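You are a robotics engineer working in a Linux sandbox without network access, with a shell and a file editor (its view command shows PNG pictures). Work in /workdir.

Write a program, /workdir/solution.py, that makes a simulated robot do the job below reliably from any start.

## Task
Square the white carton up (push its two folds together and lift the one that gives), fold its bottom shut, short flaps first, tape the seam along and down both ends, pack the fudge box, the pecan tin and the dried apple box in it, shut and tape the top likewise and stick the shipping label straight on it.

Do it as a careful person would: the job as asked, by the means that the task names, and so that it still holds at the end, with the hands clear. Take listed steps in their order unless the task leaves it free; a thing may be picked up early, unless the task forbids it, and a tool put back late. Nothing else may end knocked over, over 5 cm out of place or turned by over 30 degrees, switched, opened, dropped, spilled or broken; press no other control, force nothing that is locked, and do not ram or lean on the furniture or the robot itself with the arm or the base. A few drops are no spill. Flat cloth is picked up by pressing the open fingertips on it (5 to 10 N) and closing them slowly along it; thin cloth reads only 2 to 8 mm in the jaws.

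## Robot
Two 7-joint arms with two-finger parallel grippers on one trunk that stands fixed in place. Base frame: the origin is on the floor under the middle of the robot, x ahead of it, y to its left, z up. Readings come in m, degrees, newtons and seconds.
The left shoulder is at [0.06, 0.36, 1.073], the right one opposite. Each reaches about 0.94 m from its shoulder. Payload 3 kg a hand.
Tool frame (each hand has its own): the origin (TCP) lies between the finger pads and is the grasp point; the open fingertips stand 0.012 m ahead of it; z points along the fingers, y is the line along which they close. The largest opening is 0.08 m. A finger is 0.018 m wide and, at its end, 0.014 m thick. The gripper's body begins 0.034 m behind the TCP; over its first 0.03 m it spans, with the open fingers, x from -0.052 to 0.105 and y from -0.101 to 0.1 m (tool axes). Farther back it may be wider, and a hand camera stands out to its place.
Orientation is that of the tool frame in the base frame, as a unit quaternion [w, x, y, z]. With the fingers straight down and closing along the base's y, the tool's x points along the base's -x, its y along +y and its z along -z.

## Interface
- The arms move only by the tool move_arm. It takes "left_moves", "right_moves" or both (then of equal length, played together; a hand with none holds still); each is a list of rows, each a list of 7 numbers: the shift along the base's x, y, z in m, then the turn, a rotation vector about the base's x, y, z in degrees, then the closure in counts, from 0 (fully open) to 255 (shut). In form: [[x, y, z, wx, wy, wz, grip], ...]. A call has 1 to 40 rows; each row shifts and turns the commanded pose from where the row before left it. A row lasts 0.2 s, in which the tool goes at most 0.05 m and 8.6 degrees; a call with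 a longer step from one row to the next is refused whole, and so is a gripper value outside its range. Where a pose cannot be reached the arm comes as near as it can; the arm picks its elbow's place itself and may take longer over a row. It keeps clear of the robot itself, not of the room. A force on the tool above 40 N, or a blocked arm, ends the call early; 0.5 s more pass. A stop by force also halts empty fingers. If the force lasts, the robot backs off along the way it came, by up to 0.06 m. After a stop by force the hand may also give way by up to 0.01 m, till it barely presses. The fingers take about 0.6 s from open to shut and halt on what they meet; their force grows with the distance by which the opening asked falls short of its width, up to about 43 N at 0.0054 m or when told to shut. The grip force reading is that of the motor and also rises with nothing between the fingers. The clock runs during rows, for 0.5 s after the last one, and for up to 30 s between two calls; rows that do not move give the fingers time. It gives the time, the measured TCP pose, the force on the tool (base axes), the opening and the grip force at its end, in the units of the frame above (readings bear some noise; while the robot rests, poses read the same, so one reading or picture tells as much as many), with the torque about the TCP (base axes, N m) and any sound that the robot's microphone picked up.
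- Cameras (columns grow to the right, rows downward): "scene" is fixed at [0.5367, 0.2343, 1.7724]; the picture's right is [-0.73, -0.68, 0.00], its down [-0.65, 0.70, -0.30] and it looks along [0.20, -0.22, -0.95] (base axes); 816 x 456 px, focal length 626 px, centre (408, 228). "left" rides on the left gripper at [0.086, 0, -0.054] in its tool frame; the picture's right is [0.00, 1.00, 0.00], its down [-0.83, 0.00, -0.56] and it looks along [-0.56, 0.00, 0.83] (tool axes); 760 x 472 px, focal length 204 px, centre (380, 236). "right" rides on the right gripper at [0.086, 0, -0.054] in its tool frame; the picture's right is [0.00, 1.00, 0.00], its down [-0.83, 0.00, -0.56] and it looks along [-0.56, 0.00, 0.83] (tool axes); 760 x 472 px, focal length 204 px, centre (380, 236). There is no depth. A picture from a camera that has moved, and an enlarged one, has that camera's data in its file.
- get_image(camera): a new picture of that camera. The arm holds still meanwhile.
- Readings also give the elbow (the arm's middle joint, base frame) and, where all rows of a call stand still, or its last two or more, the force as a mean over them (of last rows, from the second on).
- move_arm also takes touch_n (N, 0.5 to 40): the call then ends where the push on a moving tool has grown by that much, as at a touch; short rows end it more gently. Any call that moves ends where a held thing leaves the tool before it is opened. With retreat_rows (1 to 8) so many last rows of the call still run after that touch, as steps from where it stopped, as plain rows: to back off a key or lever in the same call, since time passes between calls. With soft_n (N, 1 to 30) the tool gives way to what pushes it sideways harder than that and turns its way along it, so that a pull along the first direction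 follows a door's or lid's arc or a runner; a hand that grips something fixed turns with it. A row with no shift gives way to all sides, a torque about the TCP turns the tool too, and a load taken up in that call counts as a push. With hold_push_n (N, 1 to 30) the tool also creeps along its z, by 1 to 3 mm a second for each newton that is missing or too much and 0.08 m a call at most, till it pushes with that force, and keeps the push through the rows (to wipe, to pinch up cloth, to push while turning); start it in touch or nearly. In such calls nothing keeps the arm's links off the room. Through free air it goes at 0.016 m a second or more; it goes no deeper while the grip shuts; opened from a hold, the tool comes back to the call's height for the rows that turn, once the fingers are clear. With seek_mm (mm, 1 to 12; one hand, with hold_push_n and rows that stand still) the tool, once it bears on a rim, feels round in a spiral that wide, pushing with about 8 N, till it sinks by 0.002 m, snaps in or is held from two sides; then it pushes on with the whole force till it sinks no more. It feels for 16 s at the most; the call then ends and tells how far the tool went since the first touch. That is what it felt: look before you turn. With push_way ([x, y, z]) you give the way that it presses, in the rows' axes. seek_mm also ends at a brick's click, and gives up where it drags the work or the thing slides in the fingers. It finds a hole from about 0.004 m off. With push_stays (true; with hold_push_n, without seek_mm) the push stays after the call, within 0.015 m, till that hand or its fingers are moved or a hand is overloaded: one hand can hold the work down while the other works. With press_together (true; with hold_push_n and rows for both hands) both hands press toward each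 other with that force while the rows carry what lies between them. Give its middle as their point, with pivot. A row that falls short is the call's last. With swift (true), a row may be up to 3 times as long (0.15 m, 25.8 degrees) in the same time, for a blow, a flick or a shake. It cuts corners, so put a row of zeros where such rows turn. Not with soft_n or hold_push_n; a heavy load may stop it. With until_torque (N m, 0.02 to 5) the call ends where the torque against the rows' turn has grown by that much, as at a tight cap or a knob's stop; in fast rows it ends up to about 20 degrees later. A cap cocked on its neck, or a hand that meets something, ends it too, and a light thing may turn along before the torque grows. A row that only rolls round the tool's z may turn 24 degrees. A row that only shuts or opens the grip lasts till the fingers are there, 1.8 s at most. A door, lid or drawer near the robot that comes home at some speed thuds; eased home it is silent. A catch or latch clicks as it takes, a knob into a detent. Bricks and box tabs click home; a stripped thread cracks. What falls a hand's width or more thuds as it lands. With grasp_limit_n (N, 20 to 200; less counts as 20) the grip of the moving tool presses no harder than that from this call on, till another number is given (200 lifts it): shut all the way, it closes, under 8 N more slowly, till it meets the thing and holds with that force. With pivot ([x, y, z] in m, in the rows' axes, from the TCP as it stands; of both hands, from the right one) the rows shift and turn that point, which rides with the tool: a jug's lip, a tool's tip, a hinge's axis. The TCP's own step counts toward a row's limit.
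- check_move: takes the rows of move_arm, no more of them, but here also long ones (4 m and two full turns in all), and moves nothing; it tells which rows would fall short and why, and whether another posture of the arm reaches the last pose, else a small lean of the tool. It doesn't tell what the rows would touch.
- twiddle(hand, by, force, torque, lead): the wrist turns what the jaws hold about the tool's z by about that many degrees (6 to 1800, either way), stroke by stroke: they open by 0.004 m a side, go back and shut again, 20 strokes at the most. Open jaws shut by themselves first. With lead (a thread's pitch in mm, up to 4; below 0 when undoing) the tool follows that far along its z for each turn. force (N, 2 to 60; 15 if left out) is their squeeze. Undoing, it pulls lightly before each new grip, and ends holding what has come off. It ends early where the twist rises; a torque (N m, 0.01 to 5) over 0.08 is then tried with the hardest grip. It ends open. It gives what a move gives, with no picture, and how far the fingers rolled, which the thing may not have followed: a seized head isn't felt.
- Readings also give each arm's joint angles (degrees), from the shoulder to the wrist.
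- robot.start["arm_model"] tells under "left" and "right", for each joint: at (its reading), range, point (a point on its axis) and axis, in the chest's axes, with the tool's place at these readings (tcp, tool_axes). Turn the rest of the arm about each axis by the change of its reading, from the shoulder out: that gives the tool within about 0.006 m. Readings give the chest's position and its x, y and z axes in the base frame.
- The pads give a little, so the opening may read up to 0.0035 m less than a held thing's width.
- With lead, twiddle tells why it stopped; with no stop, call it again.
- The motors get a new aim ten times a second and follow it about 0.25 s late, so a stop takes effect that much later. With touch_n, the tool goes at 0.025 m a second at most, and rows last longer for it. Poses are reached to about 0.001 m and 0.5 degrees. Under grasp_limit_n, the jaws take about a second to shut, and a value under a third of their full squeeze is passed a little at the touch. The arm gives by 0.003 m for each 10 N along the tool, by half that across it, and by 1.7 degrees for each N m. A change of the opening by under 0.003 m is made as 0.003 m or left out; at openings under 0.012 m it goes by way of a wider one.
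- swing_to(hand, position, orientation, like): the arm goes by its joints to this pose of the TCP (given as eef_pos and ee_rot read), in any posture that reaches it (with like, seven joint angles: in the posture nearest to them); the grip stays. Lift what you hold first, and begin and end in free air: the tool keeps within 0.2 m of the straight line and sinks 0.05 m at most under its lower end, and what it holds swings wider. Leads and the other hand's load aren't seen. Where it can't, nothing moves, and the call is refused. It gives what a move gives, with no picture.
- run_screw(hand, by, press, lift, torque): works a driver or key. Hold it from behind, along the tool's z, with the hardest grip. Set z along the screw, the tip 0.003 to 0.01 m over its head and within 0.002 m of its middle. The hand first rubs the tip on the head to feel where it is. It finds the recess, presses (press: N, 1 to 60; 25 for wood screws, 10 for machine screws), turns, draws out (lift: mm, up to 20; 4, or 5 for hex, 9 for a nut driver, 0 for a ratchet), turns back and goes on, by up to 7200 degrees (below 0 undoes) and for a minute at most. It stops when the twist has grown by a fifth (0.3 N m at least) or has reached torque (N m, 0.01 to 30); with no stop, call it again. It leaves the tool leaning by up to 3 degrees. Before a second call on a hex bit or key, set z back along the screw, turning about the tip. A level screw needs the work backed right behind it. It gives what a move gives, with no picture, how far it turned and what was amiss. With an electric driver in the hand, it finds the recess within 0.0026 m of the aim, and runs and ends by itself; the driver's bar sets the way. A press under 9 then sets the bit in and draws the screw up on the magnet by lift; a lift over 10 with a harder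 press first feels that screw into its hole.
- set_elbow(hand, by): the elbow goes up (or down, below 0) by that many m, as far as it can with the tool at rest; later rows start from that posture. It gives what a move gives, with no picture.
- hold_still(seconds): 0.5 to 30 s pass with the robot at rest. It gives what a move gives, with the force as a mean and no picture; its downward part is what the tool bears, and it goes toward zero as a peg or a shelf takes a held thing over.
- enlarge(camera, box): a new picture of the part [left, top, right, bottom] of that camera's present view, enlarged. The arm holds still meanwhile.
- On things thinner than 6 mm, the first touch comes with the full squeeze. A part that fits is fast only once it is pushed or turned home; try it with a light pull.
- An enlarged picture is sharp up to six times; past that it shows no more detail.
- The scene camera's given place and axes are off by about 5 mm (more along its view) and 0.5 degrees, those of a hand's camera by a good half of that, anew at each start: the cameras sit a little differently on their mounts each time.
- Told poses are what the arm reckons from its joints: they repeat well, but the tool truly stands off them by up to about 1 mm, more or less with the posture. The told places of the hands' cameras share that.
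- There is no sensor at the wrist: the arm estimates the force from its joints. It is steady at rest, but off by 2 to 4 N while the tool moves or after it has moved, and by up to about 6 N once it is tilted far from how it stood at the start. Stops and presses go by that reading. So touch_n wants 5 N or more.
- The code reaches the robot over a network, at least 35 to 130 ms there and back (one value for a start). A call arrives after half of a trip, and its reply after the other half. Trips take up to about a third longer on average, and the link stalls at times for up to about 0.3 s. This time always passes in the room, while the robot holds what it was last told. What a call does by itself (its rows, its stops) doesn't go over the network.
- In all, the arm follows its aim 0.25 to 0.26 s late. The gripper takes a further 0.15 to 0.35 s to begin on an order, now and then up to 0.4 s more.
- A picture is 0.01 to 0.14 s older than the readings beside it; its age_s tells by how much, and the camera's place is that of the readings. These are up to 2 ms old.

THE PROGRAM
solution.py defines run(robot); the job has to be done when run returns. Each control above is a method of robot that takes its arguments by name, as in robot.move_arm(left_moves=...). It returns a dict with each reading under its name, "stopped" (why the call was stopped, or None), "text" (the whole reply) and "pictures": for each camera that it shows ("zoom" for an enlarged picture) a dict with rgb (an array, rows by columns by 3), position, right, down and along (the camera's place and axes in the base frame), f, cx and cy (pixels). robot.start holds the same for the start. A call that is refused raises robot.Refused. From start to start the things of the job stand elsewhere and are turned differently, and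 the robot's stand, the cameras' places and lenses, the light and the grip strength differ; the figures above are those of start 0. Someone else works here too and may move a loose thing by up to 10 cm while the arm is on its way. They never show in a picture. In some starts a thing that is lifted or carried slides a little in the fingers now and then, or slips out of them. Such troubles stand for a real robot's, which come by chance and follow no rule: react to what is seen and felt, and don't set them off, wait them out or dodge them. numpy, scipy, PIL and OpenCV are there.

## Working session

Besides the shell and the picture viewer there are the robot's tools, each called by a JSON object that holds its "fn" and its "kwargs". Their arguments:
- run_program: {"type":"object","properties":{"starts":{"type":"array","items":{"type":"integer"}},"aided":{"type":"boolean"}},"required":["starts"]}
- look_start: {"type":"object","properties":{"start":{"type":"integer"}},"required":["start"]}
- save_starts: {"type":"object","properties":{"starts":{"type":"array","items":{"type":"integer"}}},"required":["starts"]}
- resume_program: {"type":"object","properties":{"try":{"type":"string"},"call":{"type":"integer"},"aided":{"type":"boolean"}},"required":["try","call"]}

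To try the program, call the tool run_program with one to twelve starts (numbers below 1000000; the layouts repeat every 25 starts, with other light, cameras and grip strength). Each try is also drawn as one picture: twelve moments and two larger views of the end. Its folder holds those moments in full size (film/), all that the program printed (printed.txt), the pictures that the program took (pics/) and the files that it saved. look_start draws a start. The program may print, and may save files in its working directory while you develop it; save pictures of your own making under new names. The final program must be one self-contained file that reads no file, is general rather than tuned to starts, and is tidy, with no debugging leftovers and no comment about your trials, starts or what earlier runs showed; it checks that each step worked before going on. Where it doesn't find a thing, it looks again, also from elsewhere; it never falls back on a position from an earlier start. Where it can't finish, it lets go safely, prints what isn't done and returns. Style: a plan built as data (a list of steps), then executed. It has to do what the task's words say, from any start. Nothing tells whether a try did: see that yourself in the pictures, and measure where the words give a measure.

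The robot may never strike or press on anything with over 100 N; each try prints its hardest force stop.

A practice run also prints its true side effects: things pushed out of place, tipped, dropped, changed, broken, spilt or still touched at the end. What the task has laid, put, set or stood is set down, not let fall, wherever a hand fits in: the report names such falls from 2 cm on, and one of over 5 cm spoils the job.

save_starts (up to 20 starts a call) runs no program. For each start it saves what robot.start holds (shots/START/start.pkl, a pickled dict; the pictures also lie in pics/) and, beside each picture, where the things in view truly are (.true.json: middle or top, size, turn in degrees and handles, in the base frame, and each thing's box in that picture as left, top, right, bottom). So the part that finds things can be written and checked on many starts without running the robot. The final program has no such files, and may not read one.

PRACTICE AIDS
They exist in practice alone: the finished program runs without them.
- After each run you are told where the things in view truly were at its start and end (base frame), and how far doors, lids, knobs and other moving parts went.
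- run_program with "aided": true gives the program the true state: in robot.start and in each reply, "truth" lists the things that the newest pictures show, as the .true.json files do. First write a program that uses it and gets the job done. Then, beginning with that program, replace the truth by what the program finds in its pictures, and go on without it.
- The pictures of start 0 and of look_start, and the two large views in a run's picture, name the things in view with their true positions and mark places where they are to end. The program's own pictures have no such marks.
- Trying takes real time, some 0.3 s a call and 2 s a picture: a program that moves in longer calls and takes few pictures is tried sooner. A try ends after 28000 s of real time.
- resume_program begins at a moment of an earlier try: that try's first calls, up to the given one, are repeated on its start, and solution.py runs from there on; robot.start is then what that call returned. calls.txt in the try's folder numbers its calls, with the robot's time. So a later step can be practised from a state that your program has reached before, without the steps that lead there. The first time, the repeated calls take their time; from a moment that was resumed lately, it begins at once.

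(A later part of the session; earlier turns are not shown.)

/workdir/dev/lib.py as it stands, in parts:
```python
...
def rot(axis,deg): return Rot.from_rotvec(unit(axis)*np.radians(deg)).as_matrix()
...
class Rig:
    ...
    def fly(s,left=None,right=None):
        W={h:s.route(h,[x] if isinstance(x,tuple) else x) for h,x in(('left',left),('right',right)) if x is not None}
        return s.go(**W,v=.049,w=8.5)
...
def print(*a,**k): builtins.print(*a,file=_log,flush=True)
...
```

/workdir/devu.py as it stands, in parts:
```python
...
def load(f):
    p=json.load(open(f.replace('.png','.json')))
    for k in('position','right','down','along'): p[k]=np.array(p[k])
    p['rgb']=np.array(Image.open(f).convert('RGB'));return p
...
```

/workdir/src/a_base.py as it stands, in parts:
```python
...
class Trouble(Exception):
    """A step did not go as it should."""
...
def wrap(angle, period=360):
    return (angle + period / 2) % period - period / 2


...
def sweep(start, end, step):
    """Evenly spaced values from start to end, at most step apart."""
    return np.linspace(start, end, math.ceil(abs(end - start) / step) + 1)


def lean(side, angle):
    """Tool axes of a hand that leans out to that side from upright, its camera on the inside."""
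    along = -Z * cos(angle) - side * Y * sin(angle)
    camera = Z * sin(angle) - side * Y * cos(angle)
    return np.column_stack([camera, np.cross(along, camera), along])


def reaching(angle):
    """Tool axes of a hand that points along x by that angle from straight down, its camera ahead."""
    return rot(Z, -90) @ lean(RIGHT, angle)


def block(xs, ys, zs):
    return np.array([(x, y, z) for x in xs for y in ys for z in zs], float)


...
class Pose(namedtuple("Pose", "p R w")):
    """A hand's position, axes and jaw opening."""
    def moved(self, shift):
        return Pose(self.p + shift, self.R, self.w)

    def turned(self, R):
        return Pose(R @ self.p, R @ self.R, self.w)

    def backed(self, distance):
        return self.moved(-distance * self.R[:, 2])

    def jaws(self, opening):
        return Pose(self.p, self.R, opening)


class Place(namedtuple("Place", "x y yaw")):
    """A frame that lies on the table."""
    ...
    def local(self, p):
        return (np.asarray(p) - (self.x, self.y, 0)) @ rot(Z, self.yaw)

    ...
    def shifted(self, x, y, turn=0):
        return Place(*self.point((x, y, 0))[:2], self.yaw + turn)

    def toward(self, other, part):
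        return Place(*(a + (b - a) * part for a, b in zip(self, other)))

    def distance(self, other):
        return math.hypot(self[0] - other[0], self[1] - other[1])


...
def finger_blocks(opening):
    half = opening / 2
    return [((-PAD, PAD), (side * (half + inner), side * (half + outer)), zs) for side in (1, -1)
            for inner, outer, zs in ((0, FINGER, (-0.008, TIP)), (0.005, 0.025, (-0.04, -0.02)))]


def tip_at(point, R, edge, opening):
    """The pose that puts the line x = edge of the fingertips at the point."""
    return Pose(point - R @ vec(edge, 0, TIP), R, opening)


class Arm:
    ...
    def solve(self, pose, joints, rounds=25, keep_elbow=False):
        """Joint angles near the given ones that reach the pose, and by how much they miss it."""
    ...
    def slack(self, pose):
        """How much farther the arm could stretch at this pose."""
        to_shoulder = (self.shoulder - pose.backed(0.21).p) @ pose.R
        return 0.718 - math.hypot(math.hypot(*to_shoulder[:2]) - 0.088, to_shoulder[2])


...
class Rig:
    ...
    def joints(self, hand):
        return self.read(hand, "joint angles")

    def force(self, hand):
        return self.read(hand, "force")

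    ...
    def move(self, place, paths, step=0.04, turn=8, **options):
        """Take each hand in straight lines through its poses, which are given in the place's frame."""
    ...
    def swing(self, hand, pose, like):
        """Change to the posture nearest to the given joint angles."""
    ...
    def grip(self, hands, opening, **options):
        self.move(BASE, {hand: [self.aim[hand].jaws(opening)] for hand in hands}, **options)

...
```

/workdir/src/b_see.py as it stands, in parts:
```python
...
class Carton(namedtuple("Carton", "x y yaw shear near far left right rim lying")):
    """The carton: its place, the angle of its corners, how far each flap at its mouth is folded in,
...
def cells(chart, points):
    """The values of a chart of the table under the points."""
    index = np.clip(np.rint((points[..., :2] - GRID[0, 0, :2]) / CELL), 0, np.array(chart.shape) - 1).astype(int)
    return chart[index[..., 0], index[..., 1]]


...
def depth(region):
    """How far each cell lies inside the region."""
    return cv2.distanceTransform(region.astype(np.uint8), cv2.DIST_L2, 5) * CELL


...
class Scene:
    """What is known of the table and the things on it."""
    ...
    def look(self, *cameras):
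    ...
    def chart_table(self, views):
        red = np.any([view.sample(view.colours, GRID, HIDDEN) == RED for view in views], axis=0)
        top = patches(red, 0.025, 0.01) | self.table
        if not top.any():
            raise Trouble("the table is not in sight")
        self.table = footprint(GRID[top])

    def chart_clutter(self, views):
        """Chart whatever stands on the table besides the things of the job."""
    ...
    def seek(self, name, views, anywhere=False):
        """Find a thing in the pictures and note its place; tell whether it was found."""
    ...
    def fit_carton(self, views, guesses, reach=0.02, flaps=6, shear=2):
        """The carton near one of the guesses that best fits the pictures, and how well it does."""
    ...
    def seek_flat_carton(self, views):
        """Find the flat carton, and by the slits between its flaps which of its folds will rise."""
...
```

```bash
cd /workdir && cat > src/c_poses.py <<'EOF'


# ---------------------------------------------------------------- hand poses, in the frames of the things

SURVEY = {LEFT: Pose(vec(0.66, 0.52, 0.42), lean(LEFT, 34), OPEN), RIGHT: Pose(vec(0.66, -0.2, 0.42), lean(RIGHT, 34), OPEN)}
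HOME = {LEFT: Pose(vec(0.05, 0.25, 0.3), lean(LEFT, 65), OPEN), RIGHT: Pose(vec(-0.07, -0.25, 0.3), lean(RIGHT, 65), OPEN)}
ELBOW_OUT = vec(-40, 40, 45, 105, 70, 60, 35)
TAPING_POSTURE = vec(-60, -50, 75, 110, 70, 30, 0)
FOLD = (LENGTH + WIDTH) / 2
# While the carton rises: its shear, the squeeze, and the lean and height of the hand at the fold that stays down.
RISE = np.array([(2, 0.009, 20, 0.0055), (7, 0.009, 20, 0.0055), (10, 0.008, 20, 0.0055), (16, 0.005, 20, 0.0055),
                 (25, 0.004, 25, 0.007), (40, 0.003, 35, 0.0125), (55, 0.002, 45, 0.022), (70, 0.002, 55, 0.03),
                 (80, 0.001, 62, 0.035), (90, 0.0005, 62, 0.035)])
GUN_GRASP = Pose(vec(-0.095, -0.0256, 0.035), reaching(30), 0.06)
PACKING_TILT = 12
# Where each of the goods goes: along the carton, the height it stands on, and how the hand dips in sideways.
SLOTS = {FUDGE: (-0.037, 0.005, -20), TIN: (0.04, 0.009, 0), APPLE: (-0.05, 0.044, 0)}


def both(path):
    return {side: path(side) for side in HANDS}


def squaring(low, shear, slide, gap=0):
    """Both hands at the folds of a rising carton, in the frame it had when flat."""
    squeeze, tilt, height = (np.interp(shear, RISE[:, 0], column) for column in RISE.T[1:])
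    slid = slide * max(0, 1 - cos(shear) / cos(40))
    inset = (height * cos(shear) / sin(shear) if shear > 30 else 0) - BOARD * sin(shear)
    foot = FOLD - slid - inset - squeeze + gap
    head = FOLD - LENGTH - slid - WIDTH * cos(shear) - BOARD * sin(shear) + squeeze - gap
    return {low: tip_at(vec(0, low * foot, height), lean(low, tilt), PAD, 0.03),
            -low: tip_at(vec(0, low * head, 0.0035 + 0.146 * sin(shear)), lean(-low, 20), PAD, 0.03)}


def locking(side, angle, gap=0):
    """Shut fingers that fold in the near short flap of the squared, lying carton."""
    along, normal = vec(-cos(angle), -side * sin(angle), 0), vec(-sin(angle), side * cos(angle), 0)
    R = rot(Z, side * max(15, (angle - 30) * 0.62)) @ lean(side, 72)
    corners = block((-PAD, PAD), (-FINGER, FINGER), [0]) @ R.T
    point = vec(-0.0455, side * LENGTH / 2, 0.095) + 0.055 * along + normal * (BOARD + gap - (corners @ normal).min())
    return tip_at(point, R, 0, 0)


def lifting(rim, angle, opening, lift=0):
    """The left hand on the upper flap of a lying carton that is turned up by the angle."""
    half = (rim + FLAP) / 2
    pinch = Pose(vec(SIDE - BOARD / 2, 0.06, half - 0.011), lean(LEFT, 40), opening).turned(rot(Y, angle - 90))
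    return pinch.moved(Z * (SIDE * cos(angle) + half * sin(angle) + lift))


def clasping(side, angle, squeeze, lift=0):
    """A hand on an end wall of the carton that is turned from its flaps onto its side by the angle."""
    point = rot(Y, angle) @ vec(-0.05, side * (END - squeeze), 0.06) + Z * (SIDE * sin(angle) + 0.09 * cos(angle) + lift)
    roll = rot(Y, angle - 60)
    return tip_at(point + PAD * roll @ Z, roll @ lean(side, 81), PAD, 0.02)


def pushing_in(side, rim, angle, gap=0):
    """Fingertips on the outside of a short flap."""
    along, normal = vec(0, -side * sin(angle), cos(angle)), vec(0, side * cos(angle), sin(angle))
    R = lean(side, 70)
    gap += BOARD + max(0, -2 * PAD * R[:, 0] @ normal)
    point = vec(0, side * LENGTH / 2, rim - 0.003) + along * np.interp(angle, (-65, 0), (0.056, 0.036)) + gap * normal
    return tip_at(point, R, -PAD, 0.05)


def pushing_out(side, rim, angle, gap=0):
    """Fingertips on the inside of a short flap that is folded out by the angle."""
    along, normal = vec(0, side * sin(angle), cos(angle)), vec(0, -side * cos(angle), sin(angle))
    point = vec(0, side * LENGTH / 2, rim - 0.005) + 0.058 * along + normal * (gap + 0.006 * cos(min(90, 3 * angle)))
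    return tip_at(point, lean(side, 20), -PAD, 0.04)


def bridging(rim, y, z):
    """The open left hand, with a finger over each short flap."""
    return tip_at(vec(0.005, y, rim + z), rot(Z, 180) @ reaching(18), -PAD, OPEN)


def pinching(side, carton, angle, opening, tilt, out=0):
    """The left hand on the end of the far long flap, or the right one on that of the near one."""
    hinge = vec(side * WIDTH / 2, side * (0.096 + out - WIDTH / 2 * cos(carton.shear)), carton.rim + 0.0005)
    return Pose(vec(side * BOARD / 2, 0, 0.058), lean(side, tilt), opening).turned(rot(Y, -side * angle)).moved(hinge)


def holding(rim, z, opening, out=0):
    """The right hand over the end of the seam, with a finger on each long flap."""
    return tip_at(vec(0, -0.085 - out, rim + z), lean(RIGHT, 55), -PAD, opening)


def nudging(side, rim, angle, half, offset, gap=0):
    """Shut fingers against a wall near its corner, for turning the carton on the spot."""
    R = lean(LEFT, 25) if side == LEFT else rot(Z, -30) @ lean(RIGHT, 35)
    normal = side * rot(Z, angle) @ X
    along = np.cross(Z, normal)
    tips = block((-PAD, PAD), (-FINGER, FINGER), (-0.008, TIP)) @ R.T
    point = normal * (half + gap - (tips @ normal).min()) + along * (offset - tips.mean(0) @ along)
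    return Pose(point + Z * (rim - 0.022 - tips[:, 2].min()), R, 0)


def rolling(grasp, y, z, slant):
    """The hand that has the gun's roller at (0, y, z) and its handle slanted to the left from upright."""
    axes = np.column_stack([vec(0, -sin(slant), -cos(slant)), vec(0, -cos(slant), sin(slant)), -X])
    return grasp.jaws(0).moved(-ROLLER).turned(axes).moved(vec(0, y, z))


def nipping(x, z, pitch, opening):
    """Jaws above one another that point along x and down by the pitch."""
    return Pose(vec(x, 0, z), reaching(90 - pitch) @ rot(Z, 90), opening)


def lattice(sides, spacing):
    return block(*(sweep(*ends, spacing) for ends in sides))


HAND_POINTS = np.vstack([lattice(sides, 0.02) for sides in HAND_BODY])


def hand_points(pose):
    return np.vstack([HAND_POINTS] + [block(*sides) for sides in finger_blocks(pose.w)]) @ pose.R.T + pose.p


def roof(name, place):
    """Points all over the top of a thing."""
    return place.point(np.vstack([lattice((xs, ys, zs[1:] * 2), 0.012) for xs, ys, zs in KINDS[name].body]))


def ceiling(points):
    """A chart of how high a thing may stand without meeting the points."""
    chart = np.ones(GRID.shape[:2], np.float32)
    np.minimum.at(chart.reshape(-1), cells(np.arange(chart.size).reshape(chart.shape), points), points[:, 2])
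    return cv2.erode(chart, np.ones((5, 5)))


# How low the carton and the hands come around the place where it is worked on.
WORK_ROOM = np.vstack([lattice((xs, ys, (z, z)), 0.015) for xs, ys, z in [
    ((-0.14, 0.14), (-0.14, 0.14), 0.0),
    ((-0.08, 0.08), (-0.19, 0.19), 0.05),
    ((-0.06, 0.06), (-0.21, 0.21), 0.015),
]])
EOF
cat > src/d_job.py <<'EOF'


# ---------------------------------------------------------------- the job

class Job:
    """The steps of the job. Each raises Trouble unless it has worked."""

    def __init__(self, robot):
        self.rig = Rig(robot)
        self.scene = Scene(self.rig)
        self.station = self.gun_home = None

    # -------- getting about and looking

    def travel(self, place, goals, height=0.28):
        """Take the hands to their goals over the top of everything."""
        paths = {}
        for hand, goal in goals.items():
            start, goal = self.rig.aim[hand], place.pose(goal)
            paths[hand] = [pose.moved(Z * (height - pose.p[2])) for pose in (start, goal) if pose.p[2] < height - 0.01] + [goal]
        self.rig.fly(BASE, paths)

    def go_home(self, *hands, height=0.2):
        """Take the hands to where they overlook the carton, elbows out."""
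        rig = self.rig
        goals = {hand: self.station.pose(HOME[hand]) for hand in hands}
        away = {hand: goal for hand, goal in goals.items() if np.linalg.norm(goal.p - rig.aim[hand].p) > 0.002}
        if away:
            self.travel(BASE, away, height)
        for hand, goal in away.items():
            posture = rig.arms[hand].solve(goal, ELBOW_OUT, 60, keep_elbow=True)[0]
            if np.abs(rig.joints(hand) - posture).max() > 40:
                rig.swing(hand, goal, posture)

    def lookouts(self):
        """Sets of pictures of the whole table, each from another place."""
        for shift in ((0, 0, 0), (0.05, -0.08, 0), (-0.05, 0.1, 0.05)):
            self.travel(BASE, both(lambda side: SURVEY[side].moved(shift)))
            yield self.scene.look(*HANDS)

    def survey(self):
        scene = self.scene
        for views in self.lookouts():
            scene.chart_table(views)
            if not scene.carton:
                scene.seek_flat_carton(views)
            missing = [name for name in KINDS if name not in scene.places and not scene.seek(name, views)]
            if scene.carton and not missing:
                scene.chart_clutter(views)
                self.station = self.choose_station()
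                return
        raise Trouble("not found: " + ", ".join(missing or ["carton"]))

    def search(self, name):
        if not any(self.scene.seek(name, views, anywhere=True) for views in self.lookouts()):
            raise Trouble(f"the {name} is not to be found")

    def observe(self, *guesses, hands=HANDS):
        """Look at the carton with free hands and tell how it is, starting from guesses."""
        self.go_home(*hands)
        carton, _ = self.scene.fit_carton(self.scene.look(*hands), guesses or [self.scene.carton])
        self.scene.carton = carton
        return carton

    # -------- making room

    def choose_station(self):
        """The place to work on the carton: well on the table, clear of fixed things and within reach."""
        scene = self.scene
        spots = GRID[(GRID[..., 0] > 0.54) & (GRID[..., 0] < 0.82) & (abs(GRID[..., 1] - 0.15) < 0.25)][::3]
        fixed = scene.heights(but=[*GOODS, GUN, "carton"])
        loose = [scene.heights(but=[other for other in (*KINDS, "carton") if other != name]) for name in GOODS]
        stretch = np.linalg.norm(spots[:, :2] - self.rig.arms[RIGHT].shoulder[:2], axis=1)
        choices = []
        for yaw in range(-15, 26, 5):
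            room = spots[:, None] + WORK_ROOM @ rot(Z, yaw).T
            feet = spots[:, None] + block((-0.095, 0.095), (-END, END), [0]) @ rot(Z, yaw).T
            cost = 60 * np.maximum(0, stretch - 0.79) + 15 * abs(spots[:, 0] - 0.67) + 3 * abs(spots[:, 1] - 0.1) + 0.03 * abs(yaw)
            cost += 3 * (cells(fixed, room) > room[..., 2]).sum(axis=1) + 500 * cells(depth(~scene.table), feet).max(axis=1)
            cost += sum((cells(chart, room) > room[..., 2]).any(axis=1) for chart in loose)
            choices.append((cost.min(), Place(*spots[cost.argmin(), :2], yaw)))
        return min(choices)[1]

    def in_the_way(self, name, place, chart):
        top = roof(name, place)
        return (cells(chart, top) < top[:, 2] + 0.003).any()

    def make_room(self, points, names):
        """Move those of the things aside that stand where the points are."""
        for name in names:
            if self.in_the_way(name, self.scene.places[name], ceiling(points)):
                self.move_aside(name, points)

    def feasible(self, hand, pose, chart):
        """Whether the hand can take a pose near the table, whose heights the chart gives."""
        arm = self.rig.arms[hand]
        outward, camera = pose.p - arm.shoulder, pose.R[:, 0]
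        turn = hand * wrap(math.degrees(math.atan2(camera[1], camera[0]) - math.atan2(outward[1], outward[0])))
        if not -18 < turn < 170 or arm.slack(pose) < 0.004:
            return False
        points = hand_points(pose)
        return (points[:, 2] > cells(chart, points) + 0.003).all()

    def grasps(self, name, place, hands, neat):
        """The feasible ways to take a thing, best first, as (hand, pose in the thing's frame)."""
        chart = self.scene.heights(but=[name], margin=0.005)
        if name == GUN:
            ways = [GUN_GRASP]
        else:
            length, width, height = GOODS[name]
            slants = [(PACKING_TILT, 0, 0)] if neat else [
                (tilt, roll, offset) for roll in (0, 12, -12, 22, -22) for tilt in (PACKING_TILT, 0, 25, 38, -12)
                for offset in sorted({0, (width - length) / 2, (length - width) / 2}, key=abs)]
            ways = [Pose(vec(offset, 0, height - (0 if neat else 0.005)), rot(X, roll) @ reaching(tilt), min(width + 0.022, OPEN))
                    .turned(rot(Z, turn)) for tilt, roll, offset in slants
                    for turn in (sorted(range(-165, 181, 15), key=abs) if name == TIN else (0, 180))]
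        return ((hand, way) for way in ways for hand in hands if self.feasible(hand, place.pose(way), chart))

    def free_spot(self, name, hand, grasp, room, near):
        """The nearest place out of the way where the hand can set a thing down and take it again."""
        scene = self.scene
        room = [self.station.point(WORK_ROOM), room]
        if name != GUN:
            room.append(hand_points(scene.places[GUN].pose(GUN_GRASP)))
        limit, inland = ceiling(np.vstack(room)), depth(scene.table) > 0.02
        limit = cv2.erode(limit, np.ones((5, 5)))
        chart, crowded = (scene.heights(but=[name], margin=margin) for margin in (0.01, 0.01 if name == GUN else 0.04))
        spots = [Place(x, y, near.yaw + turn) for x, y, _ in GRID[::4, ::4][(inland & (crowded == 0))[::4, ::4]]
                 for turn in ((0, 20, -20, 40) if name == GUN else range(-90, 91, 30))]
        for spot in sorted(spots, key=lambda spot: spot.distance(near) + 0.001 * abs(spot.yaw - near.yaw)):
            top = roof(name, spot)
            if (cells(inland, top).mean() > 0.93 and not cells(crowded, top).any() and not self.in_the_way(name, spot, limit)
                    and self.feasible(hand, spot.pose(grasp), chart)
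                    and any(self.rig.arms[hand].slack(spot.pose(way)) > 0.02 for _, way in self.grasps(name, spot, [hand], True))):
                return spot
        raise Trouble(f"there is no room for the {name}")

    def move_aside(self, name, room=np.empty((0, 3))):
        hand, grasp = self.approach(name, neat=False)
        spot = self.free_spot(name, hand, grasp, room, self.scene.places[name])
        self.take(name, hand, grasp)
        self.set_down(name, hand, grasp, spot)
        self.go_home(hand)

    # -------- taking and setting down

    def approach(self, name, neat):
        """Hover over a thing that is seen to lie still; give the hand and its grasp, or None if there is none."""
        for _ in range(4):
            place = self.scene.places[name]
            choice = next(self.grasps(name, place, [LEFT] if name == GUN else [RIGHT, LEFT], neat), None)
            if not choice and neat:
                return None
            if not choice:
                raise Trouble(f"the {name} can't be reached")
            hand, grasp = choice
            if hand == LEFT and place.y < self.station.y + 0.15:
                self.travel(BASE, {RIGHT: SURVEY[RIGHT].moved((-0.15, -0.2, 0))})
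            self.travel(place, {hand: grasp.moved(0.11 * Z).jaws(OPEN)})
            if not self.scene.seek(name, self.scene.look(hand)):
                self.search(name)
            seen = self.scene.places[name]
            turn = wrap(seen.yaw - place.yaw, KINDS[name].period)
            if seen.distance(place) < 0.02 and abs(turn) < 15:
                self.scene.places[name] = seen._replace(yaw=place.yaw + turn)
                return choice
        raise Trouble(f"the {name} does not stay in its place")

    def check_held(self, name, hand):
        width = 0.022 if name == GUN else GOODS[name][1]
        if abs(self.rig.opening(hand) - width) > 0.008:
            raise Trouble(f"the {name} is not in the hand")

    def take(self, name, hand, grasp):
        rig, place = self.rig, self.scene.places[name]
        if name == GUN:
            self.gun_home = self.gun_home or place
        rig.move(place, {hand: [grasp.moved(0.05 * Z), grasp.moved(0.02 * Z), grasp.moved(0.008 * Z), grasp]}, 0.02)
        rig.grip([hand], 0, grasp_limit_n=200 if name == GUN else 20)
        self.check_held(name, hand)
        rig.shift(hand, 0.02 * Z, 0.01)

    def set_down(self, name, hand, grasp, spot):
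        """Carry what is held just over the other things and stand it on the table."""
        rig, held = self.rig, grasp.jaws(0)
        way = np.linspace(rig.aim[hand].p, spot.pose(grasp).p, 40)
        clear = cells(self.scene.heights(but=[name], margin=0.06), way).max() + 0.03
        self.travel(spot, {hand: held.moved(0.02 * Z)}, grasp.p[2] + clear)
        self.check_held(name, hand)
        rig.move(spot, {hand: [held.moved(0.0015 * Z)]}, 0.005)
        rig.grip([hand], grasp.w)
        self.scene.places[name] = spot
        rig.move(spot, {hand: [grasp.moved(0.03 * Z), grasp.moved(0.11 * Z)]}, 0.03)

    # -------- squaring and turning the carton

    def clear_table(self):
        self.make_room(self.station.point(WORK_ROOM), GOODS)

    def square_up(self):
        rig, scene = self.rig, self.scene
        carton = scene.carton
        low, shear = (LEFT, carton.shear) if carton.shear < 90 else (RIGHT, 180 - carton.shear)
        start = carton.place.shifted(0, low * WIDTH / 2 * (cos(shear) - 1))
        ready = squaring(low, shear, 0, 0.022)
        fixed = scene.heights(but=[*GOODS, GUN, "carton"])
        for shove in sweep(0, 0.14, 0.01):
            place = start.shifted(0, shove)
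            points = hand_points(place.pose(ready[RIGHT]))
            if (points[:, 2] > cells(fixed, points) - 0.003).all():
                break
        slide = float(np.clip(WIDTH / 2 - low * place.local(self.station.point((0, 0, 0)))[1], 0.08, 0.14))
        stages = [squaring(low, angle, slide) for angle in [shear] + [angle for angle in RISE[:, 0] if angle > shear + 3]]
        upright = tip_at(vec(0, -FOLD - 0.008, 0.003), lean(RIGHT, -14), PAD, 0.05)
        room = [hand_points(place.pose(pose)) for stage in [ready] + stages for pose in stage.values()]
        room += [place.point(lattice(((-0.125, 0.125), (0, FOLD), (0, 0)), 0.015)), hand_points(start.pose(upright))] * bool(shove)
        self.make_room(np.vstack(room), [*GOODS, GUN])
        if shove:
            self.travel(start, {RIGHT: upright.moved(0.04 * Z)})
            rig.move(start, {RIGHT: [upright, upright.moved((shove + 0.008) * Y)]}, 0.01)
            rig.move(place, {RIGHT: [upright.moved(0.1 * Z)]}, 0.02)
        self.travel(place, both(lambda side: ready[side].moved(0.02 * Z)), 0.14)
        rig.move(place, both(lambda side: [ready[side]]), 0.005)
        rig.move(place, both(lambda side: [stage[side] for stage in stages[:3]]), 0.003)
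        rig.move(place, both(lambda side: [stage[side] for stage in stages[2:]]), 0.007, 3.5)
        rig.grip([-low], 0.06)
        rig.shift(-low, -0.006 * Z, 0.002)
        place = place.shifted(0, low * (WIDTH / 2 - slide))
        rig.move(place, {low: [tip_at(vec(0, low * 0.14, 0.06), lean(low, 60), PAD, 0.03), locking(low, 0, 0.03), locking(low, 0, 0.004)]}, 0.02)
        rig.move(place, {low: [locking(low, angle) for angle in sweep(0, 110, 5)]}, 0.007)
        rig.move(place, {low: [locking(low, angle) for angle in sweep(105, 30, 15)] + [locking(low, 30, 0.04)]}, 0.02)
        rig.move(place, {-low: [tip_at(vec(0, -low * 0.125, 0.175), lean(-low, 20), PAD, 0.06)]}, 0.01)
        squared = carton.at(place, shear=90 - 3 * low, **{NAME[low]: 58})
        if abs(self.observe(squared).shear - 90) > 12:
            raise Trouble("the carton has not stayed square")

    def stand_up(self):
        """Take the lying carton by its upper flap and stand it at the station, mouth up."""
        rig, carton = self.rig, self.scene.carton
        rim, place = carton.rim, carton.place
        self.travel(place, {LEFT: lifting(rim, 0, 0.05).backed(0.05)}, 0.24)
        rig.move(place, {LEFT: [lifting(rim, 0, 0.05)]}, 0.02)
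        rig.grip([LEFT], 0, grasp_limit_n=200)
        self.check_pinched(LEFT)
        path = [place.toward(self.station, angle / 90).pose(lifting(rim, angle, 0, 0.004 + 0.004 * sin(2 * angle)))
                for angle in sweep(0, 90, 5)]
        rig.move(BASE, {LEFT: path + [self.station.pose(lifting(rim, 90, 0, 0.001))]}, 0.02, 6)
        rig.grip([LEFT], 0.03)
        rig.move(self.station, {LEFT: [lifting(rim, 90, 0.03).backed(0.06)]})
        if self.observe(carton.at(self.station, lying=False)).lying:
            raise Trouble("the carton does not stand")

    def lay_down(self):
        """Clasp the carton between both hands and lay it on its side, its open end toward the robot."""
        rig, carton = self.rig, self.scene.carton
        place = carton.place
        rig.fly(place, both(lambda side: [clasping(side, 0, -0.03, 0.05), clasping(side, 0, -0.012)]))
        rig.move(place, both(lambda side: [clasping(side, 0, 0.007)]), 0.004)
        rig.move(place, both(lambda side: [clasping(side, angle, 0.007, 0.008) for angle in sweep(0, 90, 6)]), 0.012, 6.1)
        rig.move(place, both(lambda side: [clasping(side, 90, 0.007, 0.001), clasping(side, 90, -0.003, 0.001)]), 0.004)
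        rig.move(place, both(lambda side: [clasping(side, 90, -0.02), clasping(side, 90, -0.03, 0.1)]), 0.03)
        lying = Carton(*place.shifted(0, 0), 180 - carton.shear, 0, 0, 0, 0, ON_BOTTOM, True)
        if not self.observe(lying).lying:
            raise Trouble("the carton has not turned over")

    def spin(self):
        """Turn the shut carton end for end, in two quarter turns."""
        rig, carton = self.rig, self.scene.carton
        place, rim = carton.place, carton.rim
        total = 180 + self.station.yaw - carton.yaw
        for first, last, half, offset in ((0, 90, SIDE, 0.085), (0, total - 90, END, 0.052)):
            def at(side, angle, gap=0, lift=0, half=half, offset=offset):
                return nudging(side, rim, angle, half, offset, gap).moved(lift * Z)

            rig.fly(place, both(lambda side: [at(side, first, 0.015, 0.06)]))
            rig.move(place, both(lambda side: [at(side, first, 0.015)]), 0.02)
            rig.move(place, both(lambda side: [at(side, angle) for angle in sweep(first, last, 5)]), 0.012)
            rig.move(place, both(lambda side: [at(side, last, 0.012), at(side, last, 0.015, 0.06)]), 0.02)
        self.observe(carton._replace(yaw=self.station.yaw))

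    # -------- flaps

    def check_pinched(self, hand):
        if not 0.0015 < self.rig.opening(hand) < 0.007:
            raise Trouble("the flap is not between the fingers")

    def fold_short_flaps(self):
        """Fold both short flaps in and leave the left hand holding them down."""
        rig, carton = self.rig, self.scene.carton
        place, rim = carton.place, carton.rim
        start = {LEFT: carton.left, RIGHT: carton.right}
        ready = both(lambda side: pushing_in(side, rim, start[side], 0.008 if start[side] < -20 else 0.014))
        rig.fly(place, both(lambda side: [ready[side].moved((0, side * 0.035, 0.08))]))
        rig.move(place, both(lambda side: [ready[side].moved((0, side * 0.035, 0.008)), ready[side]]), 0.03)
        together = abs(start[LEFT] - start[RIGHT]) < 30
        for sides in [HANDS] if together else [[side] for side in sorted(HANDS, key=start.get, reverse=True)]:
            count = len(sweep(start[sides[0]], 103, 8))
            rig.move(place, {side: [pushing_in(side, rim, angle) for angle in np.linspace(start[side], 103, count)]
                             + [pushing_in(side, rim, 103, -0.006)] for side in sides}, 0.008)
        rig.move(place, {LEFT: [pushing_in(LEFT, rim, angle, 0.004) for angle in (90, 60)]
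                         + [tip_at(vec(0, 0.13, rim + 0.09), lean(LEFT, 60), PAD, 0.05)]}, 0.02)
        place = self.observe(carton._replace(left=58, right=105), hands=[LEFT]).place
        rig.fly(place, {LEFT: [bridging(rim, 0.07, 0.11), bridging(rim, 0.02, 0.06)]})
        rig.move(place, {LEFT: [bridging(rim, 0.016, 0.04), bridging(rim, 0.004, 0.015), bridging(rim, 0, -0.004)]}, 0.008)
        rig.move(place, {RIGHT: [pushing_in(RIGHT, rim, 90, 0.01), tip_at(vec(-0.02, -0.15, rim + 0.045), lean(RIGHT, 70), PAD, 0.05)]}, 0.02)
        self.observe(self.scene.carton._replace(left=90, right=90), hands=[RIGHT])

    def fold_long_flaps(self):
        """Crease both long flaps in over the short ones, which then stay under them."""
        rig, carton = self.rig, self.scene.carton
        place, tilt = carton.place, 85 if carton.rim == ON_FLAPS else 72

        def pinch(side, angle):
            rig.fly(place, {side: [pinching(side, carton, angle, 0.05, tilt, 0.06).moved(0.04 * Z),
                                   pinching(side, carton, angle, 0.05, tilt, 0.04)]})
            rig.move(place, {side: [pinching(side, carton, angle, 0.05, tilt)]}, 0.02)
            rig.grip([side], 0, grasp_limit_n=200)
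            self.check_pinched(side)

        def bend(sides, first, last, step=5):
            rig.move(place, {side: [pinching(side, carton, angle, 0, tilt) for angle in sweep(first, last, step)] for side in sides}, 0.015)

        pinch(RIGHT, carton.near)
        bend([RIGHT], carton.near, 40)
        rig.move(BASE, {LEFT: [rig.aim[LEFT].backed(0.11).jaws(0.05)]}, 0.03)
        bend([RIGHT], 40, 75)
        rig.fly(place, {LEFT: [tip_at(vec(0.05, 0.17, carton.rim + 0.13), lean(LEFT, 60), PAD, 0.05)]})
        pinch(LEFT, carton.far)
        bend([LEFT], carton.far, 78)
        bend(HANDS, 70, 42, 8)
        rig.grip(HANDS, 0.03)
        rig.move(place, both(lambda side: [pinching(side, carton, 42, 0.03, tilt, 0.045)]), 0.02)
        carton = self.observe(carton._replace(near=40, far=36))
        if min(carton.near, carton.far) < 20:
            raise Trouble("the long flaps have not stayed folded")

    def spread_flaps(self):
        """Crease all four flaps outward so that a hand fits in."""
        rig, carton = self.rig, self.scene.carton
        place, rim = carton.place, carton.rim
        rig.fly(place, both(lambda side: [pushing_out(side, rim, 0, 0.015).moved(0.05 * Z)]))
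        rig.move(place, both(lambda side: [pushing_out(side, rim, 0, 0.012)]), 0.02)
        rig.move(place, both(lambda side: [pushing_out(side, rim, angle) for angle in sweep(0, 120, 6)]), 0.008)
        rig.move(place, both(lambda side: [pushing_out(side, rim, angle) for angle in sweep(105, 60, 15)]
                             + [pushing_out(side, rim, 50, 0.05)]), 0.02)
        carton = self.observe(carton._replace(left=-64, right=-64))
        place, peak = carton.place, {LEFT: -62, RIGHT: -70}
        rig.fly(place, both(lambda side: [pinching(side, carton, 0, 0.04, 72, 0.04).moved(0.07 * Z)]))
        rig.move(place, both(lambda side: [pinching(side, carton, 0, 0.04, 72, 0.03).moved(0.03 * Z), pinching(side, carton, 0, 0.04, 72)]), 0.02)
        rig.grip(HANDS, 0, grasp_limit_n=200)
        for side in HANDS:
            self.check_pinched(side)
        parts = [*sweep(0, 1, 0.08), *sweep(0.85, 0.5, 0.12)]
        rig.move(place, both(lambda side: [pinching(side, carton, part * peak[side], 0, 72) for part in parts]), 0.015)
        rig.grip(HANDS, 0.03)
        rig.move(place, both(lambda side: [pinching(side, carton, peak[side] / 2, 0.03, 72, out).moved(lift * Z)
                                           for out, lift in ((0.04, 0.01), (0.06, 0.1))]), 0.02)
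        carton = self.observe(carton._replace(near=peak[RIGHT] / 2, far=peak[LEFT] / 2))
        if max(carton[4:8]) > -12:
            raise Trouble("the flaps have not stayed open")

    # -------- taping

    def hold_shut(self):
        """Bring both long flaps down with the right hand and press the carton onto the table."""
        rig, carton = self.rig, self.scene.carton
        place, rim = carton.place, carton.rim
        if min(carton.near, carton.far) < 75:
            rig.fly(place, {RIGHT: [holding(rim, 0.1, OPEN, 0.04), holding(rim, 0.075, OPEN)]})
            rig.move(place, {RIGHT: [holding(rim, 0.056, OPEN)]}, 0.008)
            path = [holding(rim, 0.066 * cos(angle) + BOARD * sin(angle), WIDTH - 0.132 * sin(min(90, angle + 6)) + 2 * BOARD * cos(angle + 6))
                    for angle in range(38, 91, 4)]
        else:
            rig.fly(place, {RIGHT: [holding(rim, 0.06, 0.018), holding(rim, 0.02, 0.018)]})
            path = []
        rig.move(place, {RIGHT: path + [holding(rim, -0.008, 0.018)]}, 0.003)
        self.observe(carton._replace(near=90, far=90, left=90, right=90), hands=[LEFT])

    def feel(self, place, poses, direction, force):
        """Step the left hand through the poses till the push on it has grown by the force; give that pose's index."""
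        rig, direction = self.rig, rot(Z, place.yaw) @ direction
        least = math.inf
        for index, pose in enumerate(poses):
            rig.move(place, {LEFT: [pose]}, 0.003)
            least = min(least, rig.force(LEFT) @ direction)
            if rig.force(LEFT) @ direction > least + force:
                return index
        raise Trouble("the roller has not met the carton")

    def roll_tape(self, grasp):
        """Roll tape from past the middle of the seam to its left end and down the wall, and cut it."""
        rig, carton = self.rig, self.scene.carton
        place, rim = carton.place, carton.rim

        def at(y, z, slant):
            return rolling(grasp, y, rim + z, slant)

        rig.swing(LEFT, place.pose(at(0.2, 0.12, 40)), TAPING_POSTURE)
        rig.move(place, {LEFT: [at(-0.008, 0.06, 38), at(-0.008, 0.028, 38)]})
        heights = sweep(0.023, 0.001, 0.002)
        z = heights[self.feel(place, [at(-0.008, z, 38) for z in heights], Z, 6)]
        rig.move(place, {LEFT: [at(0.07, z, 38), at(0.106, z, 50)]}, 0.006, 4)
        corner = [at(END + 0.0145 * sin(angle), z - 0.009 * (1 - cos(angle)), 50 + angle / 6) for angle in range(0, 91, 15)]
        rig.move(place, {LEFT: corner + [at(END + 0.017, z - 0.014, 65)]}, 0.004, 4)
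        ys = sweep(END + 0.015, END, 0.0015)
        y = ys[self.feel(place, [at(y, z - 0.014, 65) for y in ys], Y, 2.5)]
        rig.move(place, {LEFT: [at(y, -0.045, 65)]}, 0.005)
        rig.move(place, {LEFT: [at(y + max(0, 0.02 * sin(47 - slant)), -0.045, slant) for slant in (50, 42, 35, 28)]}, 0.01, 3)
        rig.move(place, {LEFT: [at(0.17, -0.045, 28)]}, 0.008)
        rig.move(place, {LEFT: [at(0.25, 0.1, 30)]}, 0.04)

    def tape_half(self, last=False):
        """Hold the flaps shut and tape the left half of the seam and the left end."""
        rig, scene = self.rig, self.scene
        self.hold_shut()
        hand, grasp = self.approach(GUN, neat=False)
        spot = self.gun_home if last else scene.places[GUN]
        if not last and self.in_the_way(GUN, spot, ceiling(self.station.point(WORK_ROOM))):
            spot = self.free_spot(GUN, hand, grasp, np.empty((0, 3)), spot)
        self.take(GUN, hand, grasp)
        carried = self.station.shifted(0, 0.42).pose(grasp.jaws(0).moved(0.3 * Z))
        self.travel(BASE, {LEFT: carried})
        posture = rig.joints(LEFT)
        self.roll_tape(grasp)
        rig.shift(RIGHT, 0.025 * Z, 0.008)
        self.go_home(RIGHT)
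        rig.swing(LEFT, carried, posture)
        self.set_down(GUN, hand, grasp, spot)
        self.observe()

    # -------- packing and labelling

    def pack(self, name):
        rig, scene = self.rig, self.scene
        choice = self.approach(name, neat=True)
        if not choice:
            self.move_aside(name)
            choice = self.approach(name, neat=True)
        hand, grasp = choice
        self.take(name, hand, grasp)
        (y, floor, dip), (_, width, height) = SLOTS[name], GOODS[name]
        place = scene.carton.place
        down = Pose(vec(-0.01, y, floor + height * cos(dip) + width / 2 * abs(sin(dip))), rot(X, dip) @ reaching(PACKING_TILT), 0)
        self.travel(place, {hand: down.moved((-0.005, 0, 0.27 - down.p[2]))}, 0.27)
        self.check_held(name, hand)
        rig.move(place, {hand: [down.moved(0.02 * Z)]}, 0.02)
        rig.move(place, {hand: [down]}, 0.005)
        rig.grip([hand], width + 0.012)
        del scene.places[name]
        rig.move(place, {hand: [down.jaws(width + 0.012).moved(lift * Z) for lift in (0.015, 0.27 - down.p[2])]}, 0.03)
        if hand == LEFT or not any(other in scene.places for other in GOODS):
            self.observe()
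        else:
            rig.fly(place, {RIGHT: [Pose(vec(-0.1, -0.25, 0.3), reaching(PACKING_TILT), OPEN)]})
            self.observe(hands=[LEFT])

    def label(self):
        rig, scene = self.rig, self.scene
        edge, top = LABEL[0][0], LABEL[2][0]
        self.travel(scene.places[FEEDER], {RIGHT: nipping(edge - 0.04, top + 0.15, 38, OPEN)})
        if not scene.seek(FEEDER, scene.look(RIGHT)):
            self.search(FEEDER)
        feeder = scene.places[FEEDER]
        rig.move(feeder, {RIGHT: [nipping(edge - 0.02, top + 0.007, 38, 0.024)]}, 0.03)
        rig.move(feeder, {RIGHT: [nipping(edge + 0.001, top + 0.007, 38, 0.024)]}, 0.005)
        rig.grip([RIGHT], 0)
        rig.move(feeder, {RIGHT: [nipping(edge + x, top + z, 38, 0) for x, z in ((-0.01, 0.02), (-0.03, 0.05), (-0.05, 0.09))]}, 0.007)
        place = scene.carton.place.shifted(-0.03, 0.015, 90)
        lid = ON_BOTTOM + 0.0015
        self.travel(place, {RIGHT: nipping(-0.035, lid + 0.1, 35, 0)})
        rig.move(place, {RIGHT: [nipping(x, lid + z, 35, 0) for x, z in ((-0.035, 0.078), (-0.055, 0.05), (-0.062, 0.03), (-0.065, 0.02))]}, 0.004)

        def dab(x, z, opening=0.035):
            return tip_at(vec(x, 0, lid + z), rot(Z, -90) @ lean(LEFT, 40), -PAD, opening)

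        rig.fly(place, {LEFT: [dab(0.06, 0.1), dab(0.025, 0.02)]})
        rig.move(place, {LEFT: [dab(0.025, -0.003), dab(0.025, 0.008), dab(-0.005, 0.008), dab(-0.005, -0.003)]}, 0.005)
        rig.move(place, {RIGHT: [nipping(-0.065, lid + 0.024, 35, 0.016)]})
        rig.move(place, {RIGHT: [nipping(-0.1, lid + 0.024, 35, 0.016)]}, 0.003)
        rig.move(place, {RIGHT: [nipping(-0.2, lid + 0.1, 35, 0.016)]}, 0.03)
        self.go_home(RIGHT)
        for opening, xs in ((0.04, sweep(-0.005, -0.07, 0.022)), (0.004, sweep(-0.07, 0.03, 0.025))):
            rig.move(place, {LEFT: [dab(x, z, opening) for x in xs for z in (0.012, 0.012, -0.003, -0.003, 0.012)]}, 0.013)
        self.observe()


Step = namedtuple("Step", "what action arguments", defaults=[()])
PLAN = [
    Step("find the things", Job.survey),
    Step("make room", Job.clear_table),
    Step("square the carton up", Job.square_up),
    Step("stand it bottom up", Job.stand_up),
    Step("fold the bottom's short flaps", Job.fold_short_flaps),
    Step("fold the bottom's long flaps", Job.fold_long_flaps),
    Step("tape one half of the bottom", Job.tape_half),
    Step("turn the carton round", Job.spin),
    Step("tape the other half of the bottom", Job.tape_half),
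    Step("lay the carton on its side", Job.lay_down),
    Step("stand it on its bottom", Job.stand_up),
    Step("spread the top flaps", Job.spread_flaps),
    *(Step(f"pack the {name}", Job.pack, (name,)) for name in GOODS),
    Step("fold the top's short flaps", Job.fold_short_flaps),
    Step("fold the top's long flaps", Job.fold_long_flaps),
    Step("tape one half of the top", Job.tape_half),
    Step("turn the carton round again", Job.spin),
    Step("tape the other half of the top", Job.tape_half, (True,)),
    Step("stick the label on", Job.label),
]
EOF
cat > src/e_run.py <<'EOF'


def run(robot):
    job = Job(robot)
    for index, step in enumerate(PLAN):
        try:
            step.action(job, *step.arguments)
        except (Trouble, robot.Refused) as trouble:
            print(f"Could not {step.what}: {trouble}.")
            print("Not done: " + "; ".join(later.what for later in PLAN[index:]) + ".")
            return
    print("The carton is packed, taped and labelled.")
EOF
ls runs/042_start2 runs/043_start4; python3 - <<'EOF'
import json,os
G={}
for s in sorted(map(int,os.listdir('/workdir/shots'))):
    for c in['scene','left','right']:
        for t in json.load(open(f'/workdir/shots/{s}/pics/000_{c}.true.json'))['things']:
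            if t['name'] in('blue tape gun','leaflet'): G.setdefault(t['name'],set()).add(s%25)
print(G)
EOF
```

```text
runs/042_start2:
calls.txt
film.png
log.txt
printed.txt
solution.py

runs/043_start4:
calls.txt
film.png
log.txt
printed.txt
solution.py
{'blue tape gun': {0, 2, 4, 6, 7, 10, 14, 15, 17, 18, 23}, 'leaflet': {3}}
```

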